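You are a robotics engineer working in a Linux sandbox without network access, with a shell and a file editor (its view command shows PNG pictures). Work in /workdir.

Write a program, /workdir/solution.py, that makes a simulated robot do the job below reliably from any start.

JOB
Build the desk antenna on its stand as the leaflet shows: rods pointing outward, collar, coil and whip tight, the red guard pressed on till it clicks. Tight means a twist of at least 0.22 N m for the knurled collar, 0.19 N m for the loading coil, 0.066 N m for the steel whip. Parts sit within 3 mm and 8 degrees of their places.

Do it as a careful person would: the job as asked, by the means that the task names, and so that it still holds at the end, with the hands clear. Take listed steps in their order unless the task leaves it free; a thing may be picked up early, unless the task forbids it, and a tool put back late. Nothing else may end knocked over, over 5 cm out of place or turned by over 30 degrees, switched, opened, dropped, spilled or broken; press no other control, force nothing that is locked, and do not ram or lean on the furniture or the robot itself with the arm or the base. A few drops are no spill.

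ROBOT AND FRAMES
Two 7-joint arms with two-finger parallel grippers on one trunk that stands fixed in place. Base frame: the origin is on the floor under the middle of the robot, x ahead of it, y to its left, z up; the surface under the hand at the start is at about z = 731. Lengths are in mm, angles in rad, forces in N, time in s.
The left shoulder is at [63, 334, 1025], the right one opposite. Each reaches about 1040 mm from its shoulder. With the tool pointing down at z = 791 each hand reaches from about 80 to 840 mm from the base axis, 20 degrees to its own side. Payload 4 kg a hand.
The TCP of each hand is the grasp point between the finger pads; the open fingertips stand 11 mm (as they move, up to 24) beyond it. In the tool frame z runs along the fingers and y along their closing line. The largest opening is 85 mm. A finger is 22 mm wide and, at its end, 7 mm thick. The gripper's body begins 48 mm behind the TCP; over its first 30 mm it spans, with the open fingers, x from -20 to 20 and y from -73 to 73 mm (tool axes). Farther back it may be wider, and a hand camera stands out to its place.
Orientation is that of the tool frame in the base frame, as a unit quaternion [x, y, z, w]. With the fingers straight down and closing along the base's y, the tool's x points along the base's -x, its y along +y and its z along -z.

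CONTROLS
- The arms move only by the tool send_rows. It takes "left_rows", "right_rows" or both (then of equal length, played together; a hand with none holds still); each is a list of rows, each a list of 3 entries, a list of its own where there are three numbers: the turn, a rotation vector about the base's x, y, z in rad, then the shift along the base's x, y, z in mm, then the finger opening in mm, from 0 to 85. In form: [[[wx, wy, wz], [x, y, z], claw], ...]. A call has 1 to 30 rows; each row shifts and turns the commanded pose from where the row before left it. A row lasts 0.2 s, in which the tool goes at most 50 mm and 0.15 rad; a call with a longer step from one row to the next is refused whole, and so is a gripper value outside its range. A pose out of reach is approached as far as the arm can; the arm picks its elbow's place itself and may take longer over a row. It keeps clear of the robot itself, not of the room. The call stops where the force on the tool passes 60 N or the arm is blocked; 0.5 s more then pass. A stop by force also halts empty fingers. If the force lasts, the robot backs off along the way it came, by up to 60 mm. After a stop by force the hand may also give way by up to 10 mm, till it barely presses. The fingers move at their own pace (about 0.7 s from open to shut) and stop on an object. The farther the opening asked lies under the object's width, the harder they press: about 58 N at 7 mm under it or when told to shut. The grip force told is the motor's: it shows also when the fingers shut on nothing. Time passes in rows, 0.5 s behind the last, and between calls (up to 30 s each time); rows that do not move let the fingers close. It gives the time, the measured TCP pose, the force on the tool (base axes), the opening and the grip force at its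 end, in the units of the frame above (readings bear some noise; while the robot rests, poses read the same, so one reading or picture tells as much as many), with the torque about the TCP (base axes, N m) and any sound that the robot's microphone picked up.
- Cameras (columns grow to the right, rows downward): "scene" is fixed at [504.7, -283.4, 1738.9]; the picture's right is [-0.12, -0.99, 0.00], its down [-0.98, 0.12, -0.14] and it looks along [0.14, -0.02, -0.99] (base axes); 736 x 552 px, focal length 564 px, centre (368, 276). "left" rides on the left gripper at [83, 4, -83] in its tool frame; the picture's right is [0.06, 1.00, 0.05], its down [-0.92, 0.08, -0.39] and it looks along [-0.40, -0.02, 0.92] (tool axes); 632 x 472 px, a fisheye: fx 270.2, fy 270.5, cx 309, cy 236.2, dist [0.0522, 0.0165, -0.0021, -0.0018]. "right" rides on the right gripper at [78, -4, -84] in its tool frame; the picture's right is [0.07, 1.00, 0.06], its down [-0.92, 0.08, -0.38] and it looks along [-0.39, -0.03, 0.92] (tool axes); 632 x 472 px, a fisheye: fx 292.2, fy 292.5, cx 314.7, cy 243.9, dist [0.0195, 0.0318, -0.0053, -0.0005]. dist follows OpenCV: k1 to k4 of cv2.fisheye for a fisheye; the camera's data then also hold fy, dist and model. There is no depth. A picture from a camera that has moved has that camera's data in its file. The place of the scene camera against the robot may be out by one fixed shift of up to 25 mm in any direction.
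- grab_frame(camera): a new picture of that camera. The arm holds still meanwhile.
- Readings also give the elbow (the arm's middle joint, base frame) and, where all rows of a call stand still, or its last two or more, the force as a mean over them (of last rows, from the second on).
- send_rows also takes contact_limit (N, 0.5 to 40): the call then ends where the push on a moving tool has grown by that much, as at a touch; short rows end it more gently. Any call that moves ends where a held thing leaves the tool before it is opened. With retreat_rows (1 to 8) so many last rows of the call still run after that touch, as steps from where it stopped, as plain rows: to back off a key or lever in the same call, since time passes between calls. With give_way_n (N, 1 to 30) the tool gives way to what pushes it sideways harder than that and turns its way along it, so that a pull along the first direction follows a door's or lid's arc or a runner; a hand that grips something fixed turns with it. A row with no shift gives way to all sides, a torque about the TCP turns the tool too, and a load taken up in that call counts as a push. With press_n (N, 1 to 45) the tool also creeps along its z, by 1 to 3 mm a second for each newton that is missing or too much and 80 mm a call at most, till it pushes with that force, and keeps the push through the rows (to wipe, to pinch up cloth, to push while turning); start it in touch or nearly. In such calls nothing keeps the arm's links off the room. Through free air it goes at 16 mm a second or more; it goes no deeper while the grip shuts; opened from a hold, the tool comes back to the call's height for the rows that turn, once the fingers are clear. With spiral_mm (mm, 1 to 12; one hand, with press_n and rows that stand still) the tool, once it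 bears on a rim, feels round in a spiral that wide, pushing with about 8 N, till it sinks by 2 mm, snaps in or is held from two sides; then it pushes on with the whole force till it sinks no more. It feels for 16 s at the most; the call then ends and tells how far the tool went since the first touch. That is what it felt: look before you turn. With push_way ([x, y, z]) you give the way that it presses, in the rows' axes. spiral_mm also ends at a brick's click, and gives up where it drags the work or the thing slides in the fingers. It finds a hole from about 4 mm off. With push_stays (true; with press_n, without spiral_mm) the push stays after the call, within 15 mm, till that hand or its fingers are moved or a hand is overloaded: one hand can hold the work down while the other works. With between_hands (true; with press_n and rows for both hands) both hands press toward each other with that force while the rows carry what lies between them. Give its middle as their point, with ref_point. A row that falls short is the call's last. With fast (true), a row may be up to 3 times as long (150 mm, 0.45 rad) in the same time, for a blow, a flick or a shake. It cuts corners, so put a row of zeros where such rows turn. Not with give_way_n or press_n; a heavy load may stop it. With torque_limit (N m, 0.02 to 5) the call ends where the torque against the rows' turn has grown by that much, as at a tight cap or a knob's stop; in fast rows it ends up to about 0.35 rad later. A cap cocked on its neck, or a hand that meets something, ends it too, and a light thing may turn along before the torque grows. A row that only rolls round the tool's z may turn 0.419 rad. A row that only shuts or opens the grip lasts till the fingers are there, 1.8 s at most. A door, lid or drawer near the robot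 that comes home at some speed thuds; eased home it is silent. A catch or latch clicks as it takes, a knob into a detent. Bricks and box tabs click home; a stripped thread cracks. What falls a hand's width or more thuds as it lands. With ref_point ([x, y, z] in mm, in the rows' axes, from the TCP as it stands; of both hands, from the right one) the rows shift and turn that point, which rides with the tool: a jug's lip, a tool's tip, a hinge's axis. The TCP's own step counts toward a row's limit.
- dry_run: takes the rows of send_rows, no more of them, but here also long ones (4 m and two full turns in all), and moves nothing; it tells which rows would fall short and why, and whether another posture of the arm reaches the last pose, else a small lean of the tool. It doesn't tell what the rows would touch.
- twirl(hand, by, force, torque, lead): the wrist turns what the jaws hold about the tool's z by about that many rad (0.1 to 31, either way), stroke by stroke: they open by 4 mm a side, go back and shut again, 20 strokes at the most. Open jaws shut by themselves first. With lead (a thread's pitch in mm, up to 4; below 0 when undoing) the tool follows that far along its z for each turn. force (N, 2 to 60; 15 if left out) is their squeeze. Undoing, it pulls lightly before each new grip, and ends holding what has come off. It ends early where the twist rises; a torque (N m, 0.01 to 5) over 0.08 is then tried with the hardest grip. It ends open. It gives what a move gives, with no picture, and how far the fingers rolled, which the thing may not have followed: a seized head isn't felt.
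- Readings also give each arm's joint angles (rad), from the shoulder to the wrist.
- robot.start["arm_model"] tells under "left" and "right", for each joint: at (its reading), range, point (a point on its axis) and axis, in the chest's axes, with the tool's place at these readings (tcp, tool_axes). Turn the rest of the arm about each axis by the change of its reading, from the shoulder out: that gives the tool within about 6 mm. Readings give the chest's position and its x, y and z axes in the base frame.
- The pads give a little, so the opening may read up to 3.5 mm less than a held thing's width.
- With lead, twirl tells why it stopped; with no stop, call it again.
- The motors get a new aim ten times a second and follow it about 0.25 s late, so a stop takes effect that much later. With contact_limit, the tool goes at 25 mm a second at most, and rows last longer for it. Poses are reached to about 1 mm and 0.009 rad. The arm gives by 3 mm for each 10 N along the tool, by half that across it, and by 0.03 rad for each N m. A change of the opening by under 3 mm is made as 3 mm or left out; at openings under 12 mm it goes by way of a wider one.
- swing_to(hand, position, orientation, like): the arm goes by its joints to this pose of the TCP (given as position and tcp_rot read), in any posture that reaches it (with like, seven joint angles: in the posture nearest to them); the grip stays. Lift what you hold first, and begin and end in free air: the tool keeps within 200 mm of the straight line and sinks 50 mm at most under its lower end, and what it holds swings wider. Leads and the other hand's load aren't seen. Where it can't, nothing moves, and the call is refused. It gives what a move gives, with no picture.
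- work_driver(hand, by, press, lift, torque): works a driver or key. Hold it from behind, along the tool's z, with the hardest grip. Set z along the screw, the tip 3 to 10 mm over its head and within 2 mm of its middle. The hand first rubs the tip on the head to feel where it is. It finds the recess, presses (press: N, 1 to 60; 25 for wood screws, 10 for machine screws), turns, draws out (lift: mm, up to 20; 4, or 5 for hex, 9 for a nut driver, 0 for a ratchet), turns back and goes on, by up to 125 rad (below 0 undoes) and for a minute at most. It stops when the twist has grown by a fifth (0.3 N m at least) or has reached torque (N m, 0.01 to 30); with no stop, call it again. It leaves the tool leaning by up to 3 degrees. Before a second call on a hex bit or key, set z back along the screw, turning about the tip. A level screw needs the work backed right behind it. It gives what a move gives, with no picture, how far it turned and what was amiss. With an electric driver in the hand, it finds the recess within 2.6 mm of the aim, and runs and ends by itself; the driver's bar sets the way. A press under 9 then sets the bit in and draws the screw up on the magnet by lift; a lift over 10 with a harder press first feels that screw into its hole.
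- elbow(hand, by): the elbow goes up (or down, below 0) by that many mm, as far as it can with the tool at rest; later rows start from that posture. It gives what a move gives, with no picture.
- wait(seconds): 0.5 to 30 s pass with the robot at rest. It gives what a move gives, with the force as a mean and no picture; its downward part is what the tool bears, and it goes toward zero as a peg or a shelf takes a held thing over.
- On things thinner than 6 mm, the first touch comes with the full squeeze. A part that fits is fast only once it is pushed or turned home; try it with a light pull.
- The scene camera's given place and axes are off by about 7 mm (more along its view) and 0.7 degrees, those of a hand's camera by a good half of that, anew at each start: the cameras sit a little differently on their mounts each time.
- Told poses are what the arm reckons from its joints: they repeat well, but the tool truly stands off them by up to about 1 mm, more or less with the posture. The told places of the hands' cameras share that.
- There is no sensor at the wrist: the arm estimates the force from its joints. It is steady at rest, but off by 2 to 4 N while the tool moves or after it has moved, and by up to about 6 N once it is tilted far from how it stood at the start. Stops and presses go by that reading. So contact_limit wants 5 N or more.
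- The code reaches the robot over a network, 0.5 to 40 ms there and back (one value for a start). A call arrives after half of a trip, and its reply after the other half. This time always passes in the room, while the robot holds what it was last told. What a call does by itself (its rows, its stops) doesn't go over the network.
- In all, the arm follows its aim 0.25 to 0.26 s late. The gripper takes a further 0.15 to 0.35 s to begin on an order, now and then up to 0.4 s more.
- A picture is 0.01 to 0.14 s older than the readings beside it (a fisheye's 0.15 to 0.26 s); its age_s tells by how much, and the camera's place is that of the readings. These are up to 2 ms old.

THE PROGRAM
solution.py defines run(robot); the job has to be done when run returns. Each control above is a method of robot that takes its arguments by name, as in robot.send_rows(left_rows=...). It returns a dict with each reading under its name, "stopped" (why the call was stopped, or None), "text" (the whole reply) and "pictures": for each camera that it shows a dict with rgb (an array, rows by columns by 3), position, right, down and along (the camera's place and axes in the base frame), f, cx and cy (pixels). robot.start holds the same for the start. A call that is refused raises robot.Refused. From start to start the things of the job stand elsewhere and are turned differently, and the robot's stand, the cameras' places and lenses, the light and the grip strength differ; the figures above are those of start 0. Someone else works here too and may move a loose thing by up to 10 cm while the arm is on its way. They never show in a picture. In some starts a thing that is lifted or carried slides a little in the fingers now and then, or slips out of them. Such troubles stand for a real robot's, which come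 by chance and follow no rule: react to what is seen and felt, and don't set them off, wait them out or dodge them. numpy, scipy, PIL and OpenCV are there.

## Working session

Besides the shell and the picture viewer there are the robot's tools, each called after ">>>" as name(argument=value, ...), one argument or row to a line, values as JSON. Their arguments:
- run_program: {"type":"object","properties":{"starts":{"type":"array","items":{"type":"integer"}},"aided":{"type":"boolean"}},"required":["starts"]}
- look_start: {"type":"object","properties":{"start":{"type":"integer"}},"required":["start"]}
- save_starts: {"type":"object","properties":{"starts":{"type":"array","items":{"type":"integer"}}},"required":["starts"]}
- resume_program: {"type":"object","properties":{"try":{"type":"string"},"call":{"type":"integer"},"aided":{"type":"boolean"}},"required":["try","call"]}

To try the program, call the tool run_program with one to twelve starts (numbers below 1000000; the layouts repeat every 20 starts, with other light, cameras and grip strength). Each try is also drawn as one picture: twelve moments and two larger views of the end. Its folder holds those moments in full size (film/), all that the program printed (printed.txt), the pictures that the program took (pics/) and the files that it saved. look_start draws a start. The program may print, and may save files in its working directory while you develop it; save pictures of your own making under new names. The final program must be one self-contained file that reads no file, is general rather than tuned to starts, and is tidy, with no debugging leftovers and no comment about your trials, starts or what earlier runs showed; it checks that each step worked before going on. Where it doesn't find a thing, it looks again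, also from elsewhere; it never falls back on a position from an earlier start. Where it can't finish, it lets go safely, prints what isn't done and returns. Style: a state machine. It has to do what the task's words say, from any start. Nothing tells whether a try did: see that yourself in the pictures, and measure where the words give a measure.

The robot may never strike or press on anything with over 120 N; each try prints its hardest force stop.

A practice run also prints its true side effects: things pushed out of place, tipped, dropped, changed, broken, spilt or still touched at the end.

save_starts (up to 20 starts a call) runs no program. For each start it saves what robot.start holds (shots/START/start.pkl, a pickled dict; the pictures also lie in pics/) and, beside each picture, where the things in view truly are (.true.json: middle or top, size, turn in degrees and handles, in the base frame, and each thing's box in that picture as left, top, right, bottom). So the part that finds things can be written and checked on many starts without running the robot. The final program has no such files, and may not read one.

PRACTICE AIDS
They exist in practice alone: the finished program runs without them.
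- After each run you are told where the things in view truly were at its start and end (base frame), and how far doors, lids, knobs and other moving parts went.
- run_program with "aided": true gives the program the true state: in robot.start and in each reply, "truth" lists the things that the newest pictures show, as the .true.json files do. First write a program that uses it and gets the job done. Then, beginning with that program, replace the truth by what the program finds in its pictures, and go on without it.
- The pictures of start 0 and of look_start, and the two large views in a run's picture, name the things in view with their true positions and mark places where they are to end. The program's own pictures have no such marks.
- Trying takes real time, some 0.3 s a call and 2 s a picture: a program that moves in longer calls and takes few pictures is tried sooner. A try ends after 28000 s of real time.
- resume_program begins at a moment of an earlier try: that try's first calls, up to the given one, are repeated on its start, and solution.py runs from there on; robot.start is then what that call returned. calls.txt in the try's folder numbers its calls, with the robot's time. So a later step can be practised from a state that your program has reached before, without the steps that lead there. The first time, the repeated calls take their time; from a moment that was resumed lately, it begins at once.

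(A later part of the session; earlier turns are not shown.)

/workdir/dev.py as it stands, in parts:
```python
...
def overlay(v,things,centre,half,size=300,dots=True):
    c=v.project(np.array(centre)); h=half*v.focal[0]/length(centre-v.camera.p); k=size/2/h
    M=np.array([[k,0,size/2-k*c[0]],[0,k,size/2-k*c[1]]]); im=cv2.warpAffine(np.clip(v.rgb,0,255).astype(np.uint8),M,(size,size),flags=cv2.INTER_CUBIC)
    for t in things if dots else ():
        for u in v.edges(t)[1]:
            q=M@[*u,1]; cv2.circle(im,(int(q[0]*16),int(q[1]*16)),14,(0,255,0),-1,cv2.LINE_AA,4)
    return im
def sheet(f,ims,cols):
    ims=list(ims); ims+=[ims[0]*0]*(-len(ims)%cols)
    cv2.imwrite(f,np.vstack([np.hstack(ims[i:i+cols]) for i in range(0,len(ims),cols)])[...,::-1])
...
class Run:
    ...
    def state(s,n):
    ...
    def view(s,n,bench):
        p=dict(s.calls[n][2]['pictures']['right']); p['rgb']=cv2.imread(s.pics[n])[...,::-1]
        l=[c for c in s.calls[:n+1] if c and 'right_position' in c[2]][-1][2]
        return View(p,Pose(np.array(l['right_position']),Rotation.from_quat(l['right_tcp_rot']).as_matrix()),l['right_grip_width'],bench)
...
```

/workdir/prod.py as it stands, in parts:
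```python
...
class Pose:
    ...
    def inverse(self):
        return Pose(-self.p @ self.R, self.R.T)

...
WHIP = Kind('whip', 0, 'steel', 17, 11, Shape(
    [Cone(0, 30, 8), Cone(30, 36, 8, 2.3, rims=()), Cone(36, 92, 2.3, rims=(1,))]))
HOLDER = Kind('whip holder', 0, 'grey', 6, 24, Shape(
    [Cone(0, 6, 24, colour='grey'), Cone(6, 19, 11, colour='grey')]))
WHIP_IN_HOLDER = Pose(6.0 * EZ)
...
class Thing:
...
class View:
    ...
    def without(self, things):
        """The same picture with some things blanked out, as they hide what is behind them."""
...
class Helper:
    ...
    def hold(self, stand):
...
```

```bash
cd /workdir && cat dev.py | head -60; cat > t73.py <<'E'
import sys,re,pickle,glob,numpy as np
def load(d):
    f=open(d+'/replies.pkl','rb'); out=[]
    while True:
        try: out.append(pickle.load(f))
        except Exception: return out
for d in sys.argv[1:]:
    try: L=open(d+'/log.txt').read().splitlines()
    except Exception: continue
    R=None
    for i,l in enumerate(L):
        if 'whip holder' in l and 'match' in l and 'pic' in L[i-1]:
            n=int(L[i-1].split()[1]); sc=[float(x.split()[-1]) for x in L[i:i+5] if 'match' in x]
            R=R or load(d)
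            if n>=len(R): continue
            T={x['name']:x for x in R[n][2].get('truth') or []}
            from scipy.spatial.transform import Rotation
            q=R[n-1][2].get('right_tcp_rot')
            M=Rotation.from_quat(q).as_matrix()
            h=T.get('whip holder'); w=T.get('steel whip')
            print(d[5:],n,sc,'holder',h and round(h['foot_top_z'][0]),'whip',w and round(w['foot_top_z'][0]),'xz %.2f'%M[2,0],'HANG' if 'hangs' in L[i+len(sc)] else '')
E
python3 t73.py runs/02[5-9]* runs/03* | cut -c1-130
```

```text
import os
os.environ['OMP_NUM_THREADS']=os.environ['OPENBLAS_NUM_THREADS']='1'
from prod import *
import pickle,glob,time,sys
np.set_printoptions(suppress=True,precision=2,linewidth=170)
NAMES={'antenna stand':STAND,'copper sleeve':SLEEVE,'cross hub':HUB,'radial rod':ROD,'clamp disc':DISC,'knurled collar':COLLAR,'insulator':INSULATOR,'loading coil':COIL,'steel whip':WHIP,'tip guard':GUARD}
def loadview(f,bench):
    p,l=pickle.load(open(f,'rb'))[:2]
    v=View(p,Pose(np.array(l['right_position']),Rotation.from_quat(l['right_tcp_rot']).as_matrix()),l['right_grip_width'],bench); v.name=f.split('/')[-1][:-4]; return v
def views_of(run,bench,pat='*'): return [loadview(f,bench) for f in sorted(glob.glob(f'runs/{run}/p*_{pat}.pkl'))]
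def truth_things(T):
    st=[t for t in T if t['name']=='antenna stand'][0]; Z=st['foot_top_z'][0]; s=st['size'][2]/162; out=[]
    for t in T:
        k=NAMES.get(t['name'])
        if not k: continue
        c=np.array(t['centre'],float); R=turn(EZ*t['yaw']*DEG)
        if t['tilt']>45: R=R@turn(EY*90*DEG); p=c-R[:,2]*k.shape.high[2]*s/2; p[2]=Z+k.shape.high[0]*s
        else:
            p=np.array([c[0],c[1],Z+(6*s if k is WHIP else 0)])
            if k is ROD: p-=45*s*R[:,0]
        out.append(Thing(k,Pose(p,R)))
    return out,Z,s
def overlay(v,things,centre,half,size=300,dots=True):
    c=v.project(np.array(centre)); h=half*v.focal[0]/length(centre-v.camera.p); k=size/2/h
    M=np.array([[k,0,size/2-k*c[0]],[0,k,size/2-k*c[1]]]); im=cv2.warpAffine(np.clip(v.rgb,0,255).astype(np.uint8),M,(size,size),flags=cv2.INTER_CUBIC)
    for t in things if dots else ():
        for u in v.edges(t)[1]:
            q=M@[*u,1]; cv2.circle(im,(int(q[0]*16),int(q[1]*16)),14,(0,255,0),-1,cv2.LINE_AA,4)
    return im
def sheet(f,ims,cols):
    ims=list(ims); ims+=[ims[0]*0]*(-len(ims)%cols)
    cv2.imwrite(f,np.vstack([np.hstack(ims[i:i+cols]) for i in range(0,len(ims),cols)])[...,::-1])
KINDS={k.name:k for k in (*NAMES.values(),HOLDER)}
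def cal(n):
    (p,R,z,s),th=pickle.load(open(f'v/cal{n}.pkl','rb')); b=Bench(Pose(p,R),z,s)
    return b,[Thing(KINDS[k],Pose(p,R)) for k,p,R in th],views_of(f'011_start{n}',b)
def rectify(v,frame,ra,rb,ppm,gain=1,grid=10):
    u=np.arange(ra[0],ra[1],1/ppm);w=np.arange(rb[1],rb[0],-1/ppm)
    X=frame(np.stack([*np.meshgrid(u,w),np.zeros((len(w),len(u)))],-1))
    im=np.clip(gain*sample(v.rgb,v.project(X)),0,255).astype(np.uint8)
    if grid:
        for g in range(int(np.ceil(ra[0]/grid))*grid,int(ra[1]),grid): im[::5,int(round((g-ra[0])*ppm))]=(0,255,255) if g else (255,0,0)
        for g in range(int(np.floor(rb[1]/grid))*grid,int(rb[0]),-grid): im[int(round((rb[1]-g)*ppm)),::5]=(0,255,255) if g else (255,0,0)
    return im
class Run:
    def __init__(s,name):
        s.dir='runs/'+name; s.calls=[]; f=open(s.dir+'/replies.pkl','rb')
        while True:
            try: s.calls.append(pickle.load(f))
            except Exception: break
        import re; m=re.search(r"^RESUME='.*/(\d+)_",open(s.dir+'/solution.py').read(),re.M); s.off=int(m.group(1)) if m else 0
        s.calls=[None]*s.off+s.calls
        g=[i for i,c in enumerate(s.calls) if c and c[0]=='grab_frame']; fs=sorted(glob.glob(s.dir+'/pics/*_right.png'),key=lambda f:int(f.split('/')[-1].split('_')[0]))
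        s.pics=dict(zip(g,fs[len(fs)-len(g):]))
    def state(s,n):
        fs=sorted(glob.glob(s.dir+'/snap/*.pkl'),key=lambda f:(int(f.split('/')[-1].split('_')[0]),os.path.getmtime(f))); f=[f for f in fs if int(f.split('/')[-1].split('_')[0])<=n][-1]
        class U(pickle.Unpickler):
            def persistent_load(u,i): return globals()[i]
        d,things,asked=U(open(f,'rb')).load()
        class R: start=[c for c in s.calls[:n+1] if c and 'right_position' in c[2]][-1][2]
026_start0 751 [0.27, 0.21, 0.21, 0.22, 0.22] holder 731 whip 782 xz 0.42 
026_start11 103 [0.38] holder None whip 747 xz 0.41 
026_start11 835 [0.28, 0.13, 0.14, 0.13, 0.13] holder 741 whip 792 xz 0.34 
026_start12 103 [0.33] holder None whip 741 xz 0.42 
026_start12 578 [0.28, 0.07, 0.07, 0.08, 0.1] holder 735 whip 786 xz 0.26 
026_start13 595 [0.33, 0.04, 0.04, 0.07, 0.08] holder 737 whip 788 xz 0.17 
026_start18 103 [0.41] holder None whip 751 xz 0.42 
026_start2 643 [0.36, 0.12, 0.12, 0.11, 0.09] holder 730 whip 780 xz 0.35 
026_start8 690 [0.38, 0.0, 0.0, 0.0, 0.0] holder 742 whip 793 xz 0.17 
027_start15 103 [0.4] holder None whip 746 xz 0.42 
027_start15 813 [0.43, 0.14, 0.15, 0.16, 0.17] holder 740 whip 792 xz 0.42 
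027_start16 900 [0.22, 0.08, 0.09, 0.09, 0.07] holder 744 whip 797 xz 0.35 
027_start17 643 [0.34, 0.07, 0.07, 0.07, 0.07] holder 743 whip 794 xz 0.26 
027_start18 103 [0.4] holder None whip 751 xz 0.42 
027_start18 732 [0.25, 0.1, 0.1, 0.1, 0.09] holder 745 whip 796 xz 0.34 
027_start19 573 [0.34, 0.05, 0.06, 0.06, 0.08] holder 738 whip 790 xz 0.26 
027_start3 679 [0.31, 0.05, 0.03, 0.03, 0.04] holder 743 whip 793 xz 0.26 
027_start4 633 [0.33, 0.07, 0.08, 0.09, 0.09] holder 729 whip 780 xz 0.26 
027_start7 757 [0.23, 0.07, 0.09, 0.12, 0.13] holder 745 whip 795 xz 0.26 
027_start9 708 [0.38, 0.01, 0.01, 0.02, 0.03] holder 737 whip 787 xz 0.17 
028_start100 1805 [0.32, 0.1, 0.1, 0.12, 0.14] holder 731 whip 782 xz 0.42 
028_start102 957 [0.35, 0.13, 0.13, 0.15, 0.13] holder 730 whip 780 xz 0.34 
028_start102 989 [0.0, 0.01, 0.0, 0.0, 0.0] holder 730 whip 772 xz -0.45 
028_start102 1006 [0.0, 0.0, 0.0, 0.0, 0.0] holder None whip 774 xz -0.18 
028_start104 1303 [0.29, 0.06, 0.08, 0.09, 0.1] holder 729 whip 780 xz 0.26 
028_start104 1343 [0.0, 0.01, 0.01, 0.0, 0.0] holder None whip None xz 0.55 
028_start104 1367 [0.0, 0.0, 0.0, 0.0, 0.0] holder None whip None xz 0.27 
028_start105 103 [0.38] holder None whip 746 xz 0.42 
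028_start105 679 [0.35, 0.04, 0.05, 0.07, 0.08] holder 740 whip 790 xz 0.17 
028_start105 718 [0.0, 0.01, 0.0, 0.0, 0.0] holder 740 whip 782 xz 0.82 
028_start106 753 [0.26, 0.02, 0.02, 0.0, 0.01] holder 742 whip 793 xz 0.17 
028_start106 786 [0.02, 0.0, 0.0, 0.0, 0.0] holder 742 whip 784 xz 0.70 
028_start106 803 [0.0, 0.0, 0.0, 0.0, 0.0] holder 742 whip 787 xz -0.17 
028_start108 986 [0.33, 0.0, 0.0, 0.0, 0.0] holder 742 whip 793 xz 0.17 
028_start108 1018 [0.01, 0.0, 0.0, 0.0, 0.0] holder 742 whip 786 xz 0.09 
028_start108 1038 [0.0, 0.01, 0.02, 0.04, 0.01] holder 742 whip 787 xz -0.57 
028_start108 1053 [0.0, 0.0, 0.0, 0.0, 0.0] holder 742 whip 787 xz -0.17 
028_start112 587 [0.32, 0.07, 0.07, 0.05, 0.07] holder 735 whip 785 xz 0.26 
028_start112 627 [0.0, 0.01, 0.0, 0.0, 0.0] holder 735 whip 777 xz 0.82 
029_start100 728 [0.33, 0.14, 0.13, 0.13, 0.12] holder 731 whip 783 xz 0.42 
029_start101 630 [0.26, 0.08, 0.09, 0.09, 0.1] holder 741 whip 793 xz 0.34 
029_start103 109 [0.44] holder None whip 749 xz 0.41 
029_start109 710 [0.28, 0.0, 0.02, 0.04, 0.06] holder 737 whip 787 xz 0.18 
029_start110 1924 [0.22, 0.0, 0.0, 0.0, 0.0] holder 737 whip 788 xz -0.26 
029_start110 1962 [0.0, 0.0, 0.0, 0.0, 0.0] holder None whip None xz -0.41 
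029_start110 1983 [0.0, 0.0, 0.0, 0.0, 0.0] holder None whip None xz -0.26 
029_start112 918 [0.26, 0.06, 0.04, 0.05, 0.06] holder 735 whip 786 xz 0.26 
029_start112 953 [0.0, 0.02, 0.01, 0.0, 0.0] holder 735 whip 779 xz -0.50 
029_start112 970 [0.0, 0.0, 0.0, 0.0, 0.0] holder 735 whip 779 xz -0.26 
029_start113 657 [0.39, 0.0, 0.0, 0.0, 0.0] holder 737 whip 788 xz 0.17 
029_start114 877 [0.31, 0.08, 0.1, 0.1, 0.12] holder 726 whip 778 xz 0.42 
029_start114 910 [0.0, 0.2, 0.0, 0.0, 0.02] holder 726 whip 770 xz -0.50 HANG
029_start114 941 [0.0, 0.14, 0.0, 0.09, 0.04] holder 726 whip 769 xz -0.50 
029_start114 962 [0.0, 0.0, 0.0, 0.0, 0.0] holder 726 whip 772 xz -0.26 
029_start116 756 [0.35, 0.07, 0.08, 0.08, 0.09] holder 744 whip 796 xz 0.34 
029_start117 791 [0.35, 0.02, 0.06, 0.07, 0.06] holder 743 whip 793 xz 0.25 
029_start117 825 [0.0, 0.0, 0.0, 0.0, 0.0] holder 743 whip 785 xz -0.50 
029_start117 842 [0.0, 0.0, 0.0, 0.0, 0.0] holder 743 whip 786 xz 0.82 
030_start103 109 [0.44] holder None whip 749 xz 0.41 
030_start103 937 [0.35, 0.01, 0.01, 0.0, 0.0] holder 743 whip 794 xz 0.17 
030_start107 719 [0.29, 0.09, 0.09, 0.1, 0.07] holder 745 whip 793 xz 0.34 
030_start115 971 [0.18, 0.28, 0.28, 0.28, 0.29] holder 740 whip 786 xz 0.57 HANG
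030_start115 1002 [0.17, 0.26, 0.26, 0.28, 0.27] holder 740 whip 792 xz 0.42 HANG
030_start115 1031 [0.24, 0.31, 0.31, 0.31, 0.3] holder 740 whip 791 xz 0.42 HANG
030_start115 1059 [0.31, 0.38, 0.38, 0.36, 0.35] holder 740 whip 792 xz 0.50 HANG
030_start115 1091 [0.3, 0.23, 0.26, 0.27, 0.28] holder 740 whip 792 xz 0.42 
030_start119 914 [0.27, 0.12, 0.13, 0.14, 0.14] holder 738 whip 790 xz 0.25 
030_start119 946 [0.0, 0.0, 0.0, 0.0, 0.0] holder 738 whip 783 xz 0.26 
030_start120 761 [0.28, 0.11, 0.11, 0.11, 0.12] holder 731 whip 783 xz 0.42 
030_start122 747 [0.47, 0.07, 0.08, 0.09, 0.1] holder 730 whip 780 xz 0.42 
030_start124 872 [0.18, 0.05, 0.04, 0.04, 0.04] holder 729 whip 780 xz 0.42 
030_start124 905 [0.0, 0.01, 0.0, 0.0, 0.0] holder 729 whip 772 xz 0.26 
030_start124 930 [0.0, 0.0, 0.01, 0.0, 0.0] holder 729 whip 770 xz 0.82 
030_start125 654 [0.36, 0.0, 0.0, 0.0, 0.01] holder 740 whip 790 xz 0.17 
030_start126 823 [0.3, 0.07, 0.06, 0.06, 0.08] holder 742 whip 793 xz 0.17 
030_start128 836 [0.29, 0.0, 0.02, 0.0, 0.0] holder 742 whip 792 xz 0.17 
030_start128 872 [0.0, 0.01, 0.0, 0.0, 0.0] holder 742 whip 785 xz 0.82 
030_start131 723 [0.36, 0.12, 0.13, 0.14, 0.15] holder 741 whip 792 xz 0.42 
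030_start131 757 [0.0, 0.0, 0.0, 0.0, 0.0] holder 741 whip 784 xz -0.00 
030_start131 778 [0.0, 0.0, 0.0, 0.0, 0.0] holder 741 whip 783 xz 0.82 
031_start119 1037 [0.37, 0.41, 0.4, 0.38, 0.35] holder 738 whip 789 xz 0.50 HANG
031_start119 1067 [0.31, 0.0, 0.0, 0.0, 0.0] holder 738 whip 789 xz -0.58 
031_start121 501 [0.32, 0.34, 0.35, 0.34, 0.35] holder 741 whip 792 xz 0.50 HANG
031_start121 530 [0.26, 0.11, 0.11, 0.1, 0.1] holder 741 whip 792 xz 0.25 
031_start121 547 [0.0, 0.0, 0.0, 0.0, 0.0] holder 741 whip 787 xz 0.50 
031_start123 716 [0.27, 0.25, 0.25, 0.25, 0.27] holder 743 whip 795 xz 0.50 HANG
031_start123 748 [0.3, 0.04, 0.06, 0.08, 0.09] holder 743 whip 791 xz 0.26 
031_start123 767 [0.0, 0.0, 0.0, 0.0, 0.0] holder 743 whip 788 xz -0.50 
031_start127 682 [0.14, 0.16, 0.18, 0.2, 0.21] holder 745 whip 795 xz 0.50 HANG
031_start127 713 [0.25, 0.11, 0.13, 0.15, 0.17] holder 745 whip 795 xz 0.50 
031_start129 682 [0.24, 0.0, 0.0, 0.0, 0.0] holder 737 whip 787 xz -0.51 
031_start130 103 [0.4] holder None whip 743 xz 0.42 
031_start130 645 [0.13, 0.0, 0.0, 0.0, 0.0] holder 737 whip 788 xz -0.50 
031_start132 600 [0.43, 0.24, 0.24, 0.26, 0.28] holder 735 whip 785 xz 0.50 
031_start133 603 [0.36, 0.35, 0.35, 0.36, 0.37] holder 737 whip 788 xz 0.50 HANG
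031_start133 632 [0.32, 0.25, 0.29, 0.31, 0.33] holder 737 whip 789 xz 0.50 HANG
031_start133 667 [0.23, 0.21, 0.22, 0.24, 0.23] holder 737 whip 788 xz 0.50 HANG
031_start133 702 [0.22, 0.24, 0.25, 0.26, 0.27] holder 737 whip 788 xz 0.49 HANG
031_start133 730 [0.13, 0.18, 0.21, 0.22, 0.23] holder 737 whip 789 xz 0.51 
031_start134 628 [0.19, 0.26, 0.28, 0.29, 0.28] holder 726 whip 777 xz 0.50 HANG
031_start134 656 [0.3, 0.25, 0.26, 0.27, 0.27] holder 726 whip 777 xz 0.50 
031_start136 627 [0.37, 0.0, 0.0, 0.0, 0.0] holder 744 whip 795 xz -0.50 
```

```bash
cd /workdir; grep -l "holder_hangs" e*.py; cat > t74.py <<'E'
import sys,pickle,glob
for d in sorted(glob.glob('runs/0[12]*')+glob.glob('runs/03*')):
    try: f=open(d+'/replies.pkl','rb')
    except Exception: continue
    z0=None; n=-1; hit=[]
    while True:
        try: c=pickle.load(f)
        except Exception: break
        n+=1
        for x in c[2].get('truth') or []:
            if x['name']=='whip holder':
                z0=z0 or x['foot_top_z'][0]
                if x['foot_top_z'][0]>z0+2: hit.append((n,round(x['foot_top_z'][0]-z0),x['tilt']))
    if hit: print(d,hit[:6],flush=True)
E
timeout 500 python3 t74.py; sed -n 1,61p src/c_kit.py
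```

```text
e8.py
runs/021_start3 [(139, 42, 0), (140, 41, 0), (141, 195, 0), (142, 195, 0), (143, 195, 0), (144, 196, 0)]

# ---------------------------------------------------------------- the kit

ALONG_ROD = Pose(21.0 * EZ, turn(90 * DEG * EY))
SOCKETS = [21.5 * level(i * 90 * DEG) for i in range(4)]


def centred_box(x, y, z0, z1, colour=None, at=np.zeros(3), sharp=True):
    return Box(at + [-x / 2, -y / 2, z0], at + [x / 2, y / 2, z1], colour, sharp)


@dataclass(frozen=True, eq=False)
class Kind:
    name: str
    folds: int              # how many turns about its axis look the same; 0 for a round thing
    colour: str             # the blob that it makes in a picture: its colour,
    height: float           # the height of its middle
    size: float             # and its radius
    shape: Shape


STAND = Kind('stand', 4, 'black', 20, 60, Shape(
    [Cone(0, 19, 60, colour='black'), Cone(19, 22, 60, 57, 'black', rims=(1,)), Cone(22, 76, 11, rims=(1,)),
     centred_box(14.5, 14.5, 76, 92), Cone(92, 131, 4.8, rims=()), Cone(131, 161.5, 2.8, rims=(1,))], step=3.0))
SLEEVE = Kind('sleeve', 0, 'copper', 28, 20, Shape(
    [Cone(0, 52, 15.5, colour='copper')], [Cone(0, 50.5, 11.7), Cone(50.5, 52, 11.7, 13.4, rims=(1,))]))
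HUB = Kind('hub', 4, 'blue', 11, 27, Shape(
    [centred_box(64, 20.8, 0, 18, 'blue'), centred_box(20.8, 64, 0, 18, 'blue'),
     centred_box(28, 28, 0, 18, 'blue', sharp=False)],
    [centred_box(15.2, 15.2, 0, 18), *(centred_box(15, 15, 4, 17.2, at=at) for at in SOCKETS),
     *(centred_box(18, 18, 17.2, 18, at=at, sharp=False) for at in SOCKETS)]))
ROD = Kind('rod', 1, 'yellow', 15, 11, Shape(
    [centred_box(14, 14, 0, 26, 'yellow'), Cone(7, 16, 3.3, colour='yellow', rims=(1,), frame=ALONG_ROD),
     Cone(16, 88.5, 1.6, rims=(), frame=ALONG_ROD), Cone(88.5, 98.3, 2.5, colour='black', frame=ALONG_ROD)]))
DISC = Kind('disc', 0, 'pale', 8, 27, Shape(
    [Cone(0, 7.8, 27, colour='pale'), Cone(7.8, 14, 12.8, colour='pale')], [Cone(0, 14, 5.3)]))
COLLAR = Kind('collar', 0, 'yellow', 9, 15, Shape(
    [Cone(0, 3.6, 8.5, colour='yellow', rims=(0,)), Cone(3.6, 14, 14.7, colour='yellow')], [Cone(0, 14, 5.3)]))
INSULATOR = Kind('insulator', 0, 'pale', 15, 12, Shape(
    [Cone(0, 18, 12, colour='pale')], [Cone(0, 16.7, 3.5), Cone(16.7, 18, 3.5, 5, rims=())]))
COIL = Kind('coil', 0, 'wound', 22, 15, Shape(
    [Cone(0, 8, 13, colour='black', rims=(0,)), Cone(8, 36, 13, colour='wound', rims=()),
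     Cone(36, 41, 13, colour='black', rims=(1,)), Cone(41, 44, 13, 8.5, 'black', rims=(1,)),
     Cone(44, 51, 2.5, rims=(1,))], [Cone(0, 10, 3.5, rims=(0,))], step=1.4))
WHIP = Kind('whip', 0, 'steel', 17, 11, Shape(
    [Cone(0, 30, 8), Cone(30, 36, 8, 2.3, rims=()), Cone(36, 92, 2.3, rims=(1,))]))
HOLDER = Kind('whip holder', 0, 'grey', 6, 24, Shape(
    [Cone(0, 6, 24, colour='grey'), Cone(6, 19, 11, colour='grey')]))
WHIP_IN_HOLDER = Pose(6.0 * EZ)
FULL_HOLDER = Kind('whip in its holder', 0, 'grey', 6, 24, Shape(
    [*HOLDER.shape.solids, *(Cone(*s.z, *s.r, rims=s.rims, frame=WHIP_IN_HOLDER) for s in WHIP.shape.solids)]))
GUARD = Kind('guard', 0, 'red', 9, 9, Shape(
    [Cone(0, 15.3, 7, colour='red', rims=(0,)), Cone(15.3, 18, 7, 4.2, 'red', rims=(1,))],
    [Cone(0, 10, 2.8, rims=(0,))], step=1.0))


@dataclass(eq=False)
class Thing:
    kind: Kind
    pose: Pose
```

```bash
cd /workdir && grep -n "RESUME=" runs/021_start3/solution.py | tail -1; grep -n -A14 "^> pick whip" runs/021_start3/log.txt | cut -c1-200 | head -24; grep -n "= choose whip" runs/021_start3/log.txt; cat e12.py | grep -n -i -B2 -A4 "holder" | cut -c1-200 | head -40; cat src/f_arm.py
```

```text
2293:RESUME='/workdir/runs/020_start3/snap/447_choose.pkl'
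168:> pick whip call 571 cpu 9 wall 337
169-  # 573 997.0 20 [ 766.2 -564.8  830.7] F [-2.1  0.5 -0.5] T -0.2 w 31.3 0 q [ 0.1 -0.1  1.  -0.2]   
170-  # 574 pic
171-   match pick whip 0.64
172-  # 575 998.5 1 [ 766.  -565.8  830.6] F [-2.6  0.4  0.1] T -0.26 w 31.6 0 q [ 0.1 -0.1  1.  -0.2]   
173-  # 576 1000.8 9 contact=8 [ 765.1 -566.9  785.4] F [-1.6  0.6  2. ] T -0.11 w 31.3 0 q [ 0.1 -0.1  0.9 -0.2]   
174-  # 577 1001.5 1 [ 765.1 -566.9  785.9] F [-1.7  0.2  2. ] T -0.1 w 31.3 0 q [ 0.1 -0.1  0.9 -0.2]   
175-  # 578 1002.3 1 [ 766.3 -565.8  785.9] F [-1.1 -0.4  1.7] T -0.12 w 31.3 0 q [ 0.1 -0.1  0.9 -0.2]   
176-  # 579 1003.1 1 [ 765.3 -567.2  785.6] F [-1.6  0.8  1.4] T -0.2 w 31.6 0 q [ 0.1 -0.1  0.9 -0.2]   
177-  # 580 1003.8 1 [ 765.3 -565.9  785.6] F [-1.6  0.4  1.3] T -0.19 w 31.3 0 q [ 0.1 -0.1  0.9 -0.2]   
178-  # 581 1004.6 1 [ 766.4 -566.2  785.7] F [-0.9  0.6  1.5] T -0.15 w 31.3 0 q [ 0.1 -0.1  0.9 -0.2]   
179-  # 582 1005.3 1 [ 765.8 -566.   785.7] F [-0.7  1.9  0.6] T -0.2 w 31.6 0 q [ 0.1 -0.1  0.9 -0.2]   
180-  # 583 1006.0 1 [ 765.3 -566.7  785.4] F [-0.7  1.6  0.7] T -0.21 w 31.6 0 q [ 0.1 -0.1  0.9 -0.2]   
181-  # 584 1007.1 1 [ 765.6 -566.7  786.7] F [-1.4  2.7  2.2] T -0.15 w 15.1 30 q [ 0.1 -0.1  0.9 -0.2]   
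182-  # 585 pic
--
235:> pick whip call 618 cpu 11 wall 581
236-  # 620 1114.5 11 [ 764.8 -569.   830.9] F [-1.7 -0.9  0.8] T -0.13 w 30.8 0 q [-0.2  0.   1.1  0.6]   
237-  # 621 pic
238-   match pick whip 0.29
239-  # 622 1117.0 10 contact=8 [ 764.4 -568.4  785.3] F [-1.6 -0.7  0.9] T -0.13 w 30.8 0 q [-0.2  0.   1.   0.7]   
240-  # 623 1117.8 1 [ 764.8 -569.4  786.5] F [-1.8 -0.5  0.6] T -0.19 w 30.8 0 q [-0.2  0.   1.   0.7]   
241-  # 624 1118.5 1 [ 764.3 -569.6  785.8] F [-2.1 -0.8  0.6] T -0.17 w 30.8 0 q [-0.2  0.   1.   0.7]   
242-  # 625 1119.2 1 [ 765.  -568.7  785.6] F [-2.3  0.3  0.7] T -0.31 w 30.8 0 q [-0.2  0.   1.   0.7]   
167:= choose whip [ 768.9 -567.   749.3] mount=True cost 2.0 lean 15>15 open+16
234:= choose whip [ 768.4 -567.9  749.3] mount=True cost 2.8 lean 15>15 open+16

# ---------------------------------------------------------------- the arm

SHOULDER, LEFT_SHOULDER = np.array([[61.0, -335.0, 1025.0], [61.0, 335.0, 1025.0]])
UPPER_ARM, FOREARM, WRIST_TO_TCP = 420.8, 314.4, 309.5
FINGERS_DOWN = np.diag([1.0, -1.0, -1.0])
OPEN, SHUT = 85.0, 0.0


class Trouble(Exception):
    """A step went wrong and may be tried again."""


class NoWay(Trouble):
    """The arm cannot get to a pose, and has not moved."""


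class CannotFinish(Exception):
    """There is no way to go on."""


def stacked(poses):
    return np.array([pose.p for pose in poses]), np.array([pose.R for pose in poses])


def dot(a, b):
    return (a * b).sum(-1)


def postures(tools):
    """The arm at each tool pose, with the elbow swung to many places.

    Gives the elbows, the sizes of the seven joint angles, and how unlikely each posture is:
    the arm keeps its joints near their middles.
    """
    p, R = stacked(tools)
    wrists = p - WRIST_TO_TCP * R[:, :, 2] - SHOULDER
    span = np.clip(np.linalg.norm(wrists, axis=1, keepdims=True), 245, 734)
    along = (UPPER_ARM ** 2 - FOREARM ** 2 + span ** 2) / (2 * span)
    right, swings = unit(np.cross(wrists, EZ)), np.arange(-60, 91, 15).reshape(-1, 1, 1) * DEG
    out = np.cos(swings) * np.cross(right, unit(wrists)) + np.sin(swings) * right
    elbows = along * unit(wrists) + np.sqrt(UPPER_ARM ** 2 - along ** 2) * out
    link, hinge, cosines = EZ, EY, []
    for following in (unit(elbows), unit(wrists - elbows), R[:, :, 2]):
        across = unit(np.cross(link, following))
        cosines += [dot(hinge, across), dot(link, following)]
        link, hinge = following, across
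    joints = np.arccos(np.clip([*cosines, -dot(hinge, R[:, :, 1])], -1, 1))
    effort = (joints ** 2).sum(0)
    return SHOULDER + elbows, joints, effort - effort.min(0)


def least_bend(joints, unlikely):
    """How nearly straight the wrist may be. It may flip over when it passes through there."""
    return np.where(unlikely < 0.8, joints[5], np.inf).min(0)


def excess(value, easy, limit):
    """A cost that grows from 0 at an easy value to 10 at the limit, and is endless beyond."""
    part = np.maximum((value - easy) / (limit - easy), 0)
    return np.where(part > 1, np.inf, 10 * part ** 2)


def strain(tools, straightest=0.22):
    """How awkward each tool pose is for the arm."""
    p, R = stacked(tools)
    wrists = p - WRIST_TO_TCP * R[:, :, 2]
    span = np.linalg.norm(wrists - SHOULDER, axis=1)
    _, joints, unlikely = postures(tools)
    roll, bend, spin = joints[4:]
    costs = excess(roll, 1.1, 2.5) + excess(bend, 1.7, 1.98) + excess(spin, 1.5, 2.75) + unlikely
    return (costs.min(0) + excess(least_bend(joints, unlikely), 0.6, straightest)
            + excess(span, 680, 729) + excess(span, 360, 280) + excess(wrists[:, 0], 260, 170))


def hand(spin, lean=np.zeros(3)):
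    """The tool's axes: fingers down, spun about the vertical, then leant by a rotation vector."""
    return turn(lean) @ turn(spin * EZ) @ FINGERS_DOWN


def lean_of(tool):
    return unit(np.cross(-EZ, tool.R[:, 2])) * angle_between(-EZ, tool.R[:, 2])


def spin_of(tool, near=0.0):
    """The hand's spin, counted so that the wrist's last joint is within half a turn of an angle."""
    middle = bearing(tool.p - WRIST_TO_TCP * tool.R[:, 2] - SHOULDER) + near
    return middle + wrap(bearing(turn(-lean_of(tool)) @ tool.R[:, 0]) - middle)


def within_reach(pose, span=712.0):
    """The pose, drawn in level toward the shoulder as far as the arm needs."""
    wrist = pose.p - WRIST_TO_TCP * pose.R[:, 2] - SHOULDER
    over = length(wrist[:2]) - math.sqrt(max(span ** 2 - wrist[2] ** 2, 1e4))
    return pose.shifted(-max(over, 0) * level(bearing(wrist)))


def straight(a, b, step, angle=0.13):
    """The poses after a on the straight way to b."""
    swing = turn_vector(b.R @ a.R.T)
    count = max(1, math.ceil(length(b.p - a.p) / step), math.ceil(length(swing) / angle))
    return [Pose(a.p + t * (b.p - a.p), turn(t * swing) @ a.R) for t in np.arange(1, count + 1) / count]


class Arm:
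    """One of the robot's arms. The left one is worked through its mirror image, as if it were the right one."""

    def __init__(self, robot, bench, side):
        self.robot, self.bench, self.side, self.reply = robot, bench, side, robot.start
        self.mirror = np.array([1.0, 1.0 if side == 'right' else -1.0, 1.0])
        self.asked = OPEN
        self.strength = 58.0
        self.heard = ''

    def reading(self, name):
        return self.reply[f'{self.side}_{name}']

    @property
    def tool(self):
        axes = Rotation.from_quat(self.reading('tcp_rot')).as_matrix()
        return Pose(self.mirror * self.reading('position'), axes * np.outer(self.mirror, self.mirror))

    @property
    def spin(self):
        return spin_of(self.tool, self.reading('joint angles')[6])

    @property
    def flipped(self):
        """Whether the shoulder or the wrist is bent the other way round, which brings joints near their ends."""
        joints = self.reading('joint angles')
        return abs(joints[0]) + abs(joints[2]) > math.pi and joints[1] < 0 or abs(joints[4]) > math.pi / 2 and joints[5] < 0

    @property
    def width(self):
        return self.reading('grip_width')

    @property
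    def force(self):
        return self.mirror * self.reading('ft_force')

    def moment(self, axis):
        """The torque on the tool about a vertical axis, in N m."""
        return self.reading('wrist_torque')[2] + np.cross(self.tool.p - axis, self.force)[2] / 1000

    def look(self):
        picture = self.robot.grab_frame(camera=self.side)['pictures'][self.side]
        return View(picture, self.tool, self.width, self.bench)

    def unflip(self):
        """Swings a flipped arm back, at a pose high over the bench."""
        axes = hand(0, -55 * DEG * EY) * np.outer(self.mirror, self.mirror)
        for like in (self.reading('joint angles'), [0, 0, 0, 1.7, 0, 0.5, 0]):
            with contextlib.suppress(self.robot.Refused):
                self.reply = self.robot.swing_to(hand=self.side, position=(self.mirror * [620, -400, 1200]).tolist(),
                                                 orientation=Rotation.from_matrix(axes).as_quat().tolist(), like=list(like))

    def rows(self, path):
        return [[(turn_vector(b.R @ a.R.T) * self.mirror * self.mirror[1]).tolist(), ((b.p - a.p) * self.mirror).tolist(),
                 float(self.asked)] for a, b in zip([self.tool, *path], path)]

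    def follow(self, path, rest=0, **options):
        """Takes the tool through some poses. Tells whether a limit among the options ended that."""
        path = [pose for a, b in zip([self.tool, *path], path) for pose in straight(a, b, 49.5, 0.148)]
        rows = self.rows([*path, *[path[-1]] * rest])
        for first in range(0, len(rows), 30):
            width = self.width
            self.reply = self.robot.send_rows(**{self.side + '_rows': rows[first:first + 30]}, **options)
            self.heard += str(self.reply.get('heard') or '')
            stopped = self.reply['stopped']
            if stopped and 'left the tool' in stopped and self.width < width - 2:
                self.reply = self.robot.wait(seconds=1)
                raise Trouble('the part slipped out of the fingers')
            if stopped and not options:
                raise Trouble('the arm was stopped: ' + stopped)
            if stopped:
                return True
        return False

    def can_follow(self, path):
        answer = self.robot.dry_run(**{self.side + '_rows': self.rows(path[::-(len(path) // 30 + 1)][::-1])})
        return self.side + ' hand would fall short' not in answer

    def rise(self, by):
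        self.follow([within_reach(pose, 730) for pose in straight(self.tool, self.tool.shifted(by * EZ), 15)], rest=1)

    def shift(self, by, step=25.0, **options):
        return self.follow(straight(self.tool, self.tool.shifted(by), step), **options)

    def give(self):
        """The level shift that eases the sideways force on a tool that presses down."""
        return 0.2 * self.force * [1, 1, 0] * (self.force[2] > 10)

    def lift_off(self):
        """Takes a downward push off, till the tool is clear."""
        clear = self.tool.p[2] + 5
        for _ in range(20):
            if self.tool.p[2] < clear:
                self.shift(self.give() + 6 * EZ, contact_limit=40)

    def stay(self, rows, **options):
        return self.follow([self.tool] * rows, **options)

    def grip(self, opening):
        self.asked = min(max(opening, SHUT), OPEN)
        self.stay(1)

    def squeeze(self, width, force):
        self.grip(width - 7 * force / self.strength)

    def take(self, width):
        self.grip(SHUT)
        self.strength = max(self.reading('grip_force'), 25)
        if not max(width - 3.5, 2) < self.width < width + 2:
            raise Trouble(f'the fingers shut to {self.width:.0f} mm instead of {width:.0f}')

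    def settle(self, goal, within=0.3):
        """Corrects the small errors that the sticking joints leave after a move, unless the tool touches something."""
        force = self.force
        for _ in range(7):
            tool = self.tool
            off, swing = goal.p - tool.p, turn_vector(goal.R @ tool.R.T)
            if length(off * [1, 1, 0.4]) < within and length(swing) < within / 35 or length(self.force - force) > 10:
                break
            gain = 1.0 if length(off) > 2.5 or length(swing) > 0.03 else 0.65
            self.follow(straight(tool, Pose(tool.p + gain * off, turn(gain * swing) @ tool.R), 20))
        if length(goal.p - self.tool.p) > 3:
            raise Trouble('the arm does not reach its aim')cat: e12.py: No such file or directory
```

```bash
cd /workdir && sed -n 60,90p dev.py; cat > t75.py <<'E'
from dev import *
ims=[]
for name,n in (('031_start133',603),('031_start134',628),('031_start127',682),('031_start130',645),('031_start119',1037),('031_start136',627)):
    r=Run(name); B=r.state(n+1); v=r.view(n,B)
    wp=v.tool*B.hold.inverse()
    hs=[t for t in B.room.things if t.kind is HOLDER]
    hang=Thing(HOLDER,wp*Pose(-WHIP_IN_HOLDER.p*B.scale))
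    ims.append(overlay(v.without([Thing(WHIP,wp)]),[hang],wp.p,45,330))
sheet('v/o.png',ims,3)
E
python3 t75.py
```

```text
        class R: start=[c for c in s.calls[:n+1] if c and 'right_position' in c[2]][-1][2]
        R.dry_run=lambda *a,**k:{}
        B=Builder(R()); vars(B.bench).update(vars(d.pop('bench'))); vars(B).update(d); B.room.things=things; B.arm.asked=asked
        z=np.load(s.dir+'/snap/room.npz'); B.room.clutter,B.room.bare=z['c'],z['b']; return B
    def view(s,n,bench):
        p=dict(s.calls[n][2]['pictures']['right']); p['rgb']=cv2.imread(s.pics[n])[...,::-1]
        l=[c for c in s.calls[:n+1] if c and 'right_position' in c[2]][-1][2]
        return View(p,Pose(np.array(l['right_position']),Rotation.from_quat(l['right_tcp_rot']).as_matrix()),l['right_grip_width'],bench)
    def truth(s,n):
        T=list(s.calls[n][2].get('truth') or [])
        for c in s.calls[:n][::-1]:
            if c and any(t['name']=='antenna stand' for t in T): break
            if c: T+=[t for t in c[2].get('truth') or [] if t['name']=='antenna stand']
        return T
def whole(v,things=(),k=1.0):
    im=np.clip(v.rgb,0,255).astype(np.uint8); im=cv2.resize(im,None,fx=k,fy=k,interpolation=cv2.INTER_AREA)
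    for t in things:
        for u in v.edges(t)[1]: cv2.circle(im,(int(u[0]*16*k),int(u[1]*16*k)),8,(0,255,0),-1,cv2.LINE_AA,4)
    return imTraceback (most recent call last):
  File "/workdir/t75.py", line 4, in <module>
    r=Run(name); B=r.state(n+1); v=r.view(n,B)
                                   ~~~~~~^^^^^
  File "/workdir/dev.py", line 67, in view
    return View(p,Pose(np.array(l['right_position']),Rotation.from_quat(l['right_tcp_rot']).as_matrix()),l['right_grip_width'],bench)
  File "/workdir/prod.py", line 347, in __init__
    self.rgb *= TABLE_GREY / self.table_colour()
                             ~~~~~~~~~~~~~~~~~^^
  File "/workdir/prod.py", line 350, in table_colour
    pixels = np.argwhere(self.clear[::8, ::8])[:, ::-1] * 8
                         ^^^^^^^^^^
  File "/workdir/prod.py", line 383, in clear
    if self.masked_for is not self.bench.mount:
                              ^^^^^^^^^^^^^^^^
AttributeError: 'Builder' object has no attribute 'mount'. Did you mean: 'mounted'?
```

```bash
cd /workdir && sed -i 's/r.view(n,B)/r.view(n,B.bench)/' t75.py && python3 t75.py
```

```text
(no output)
```

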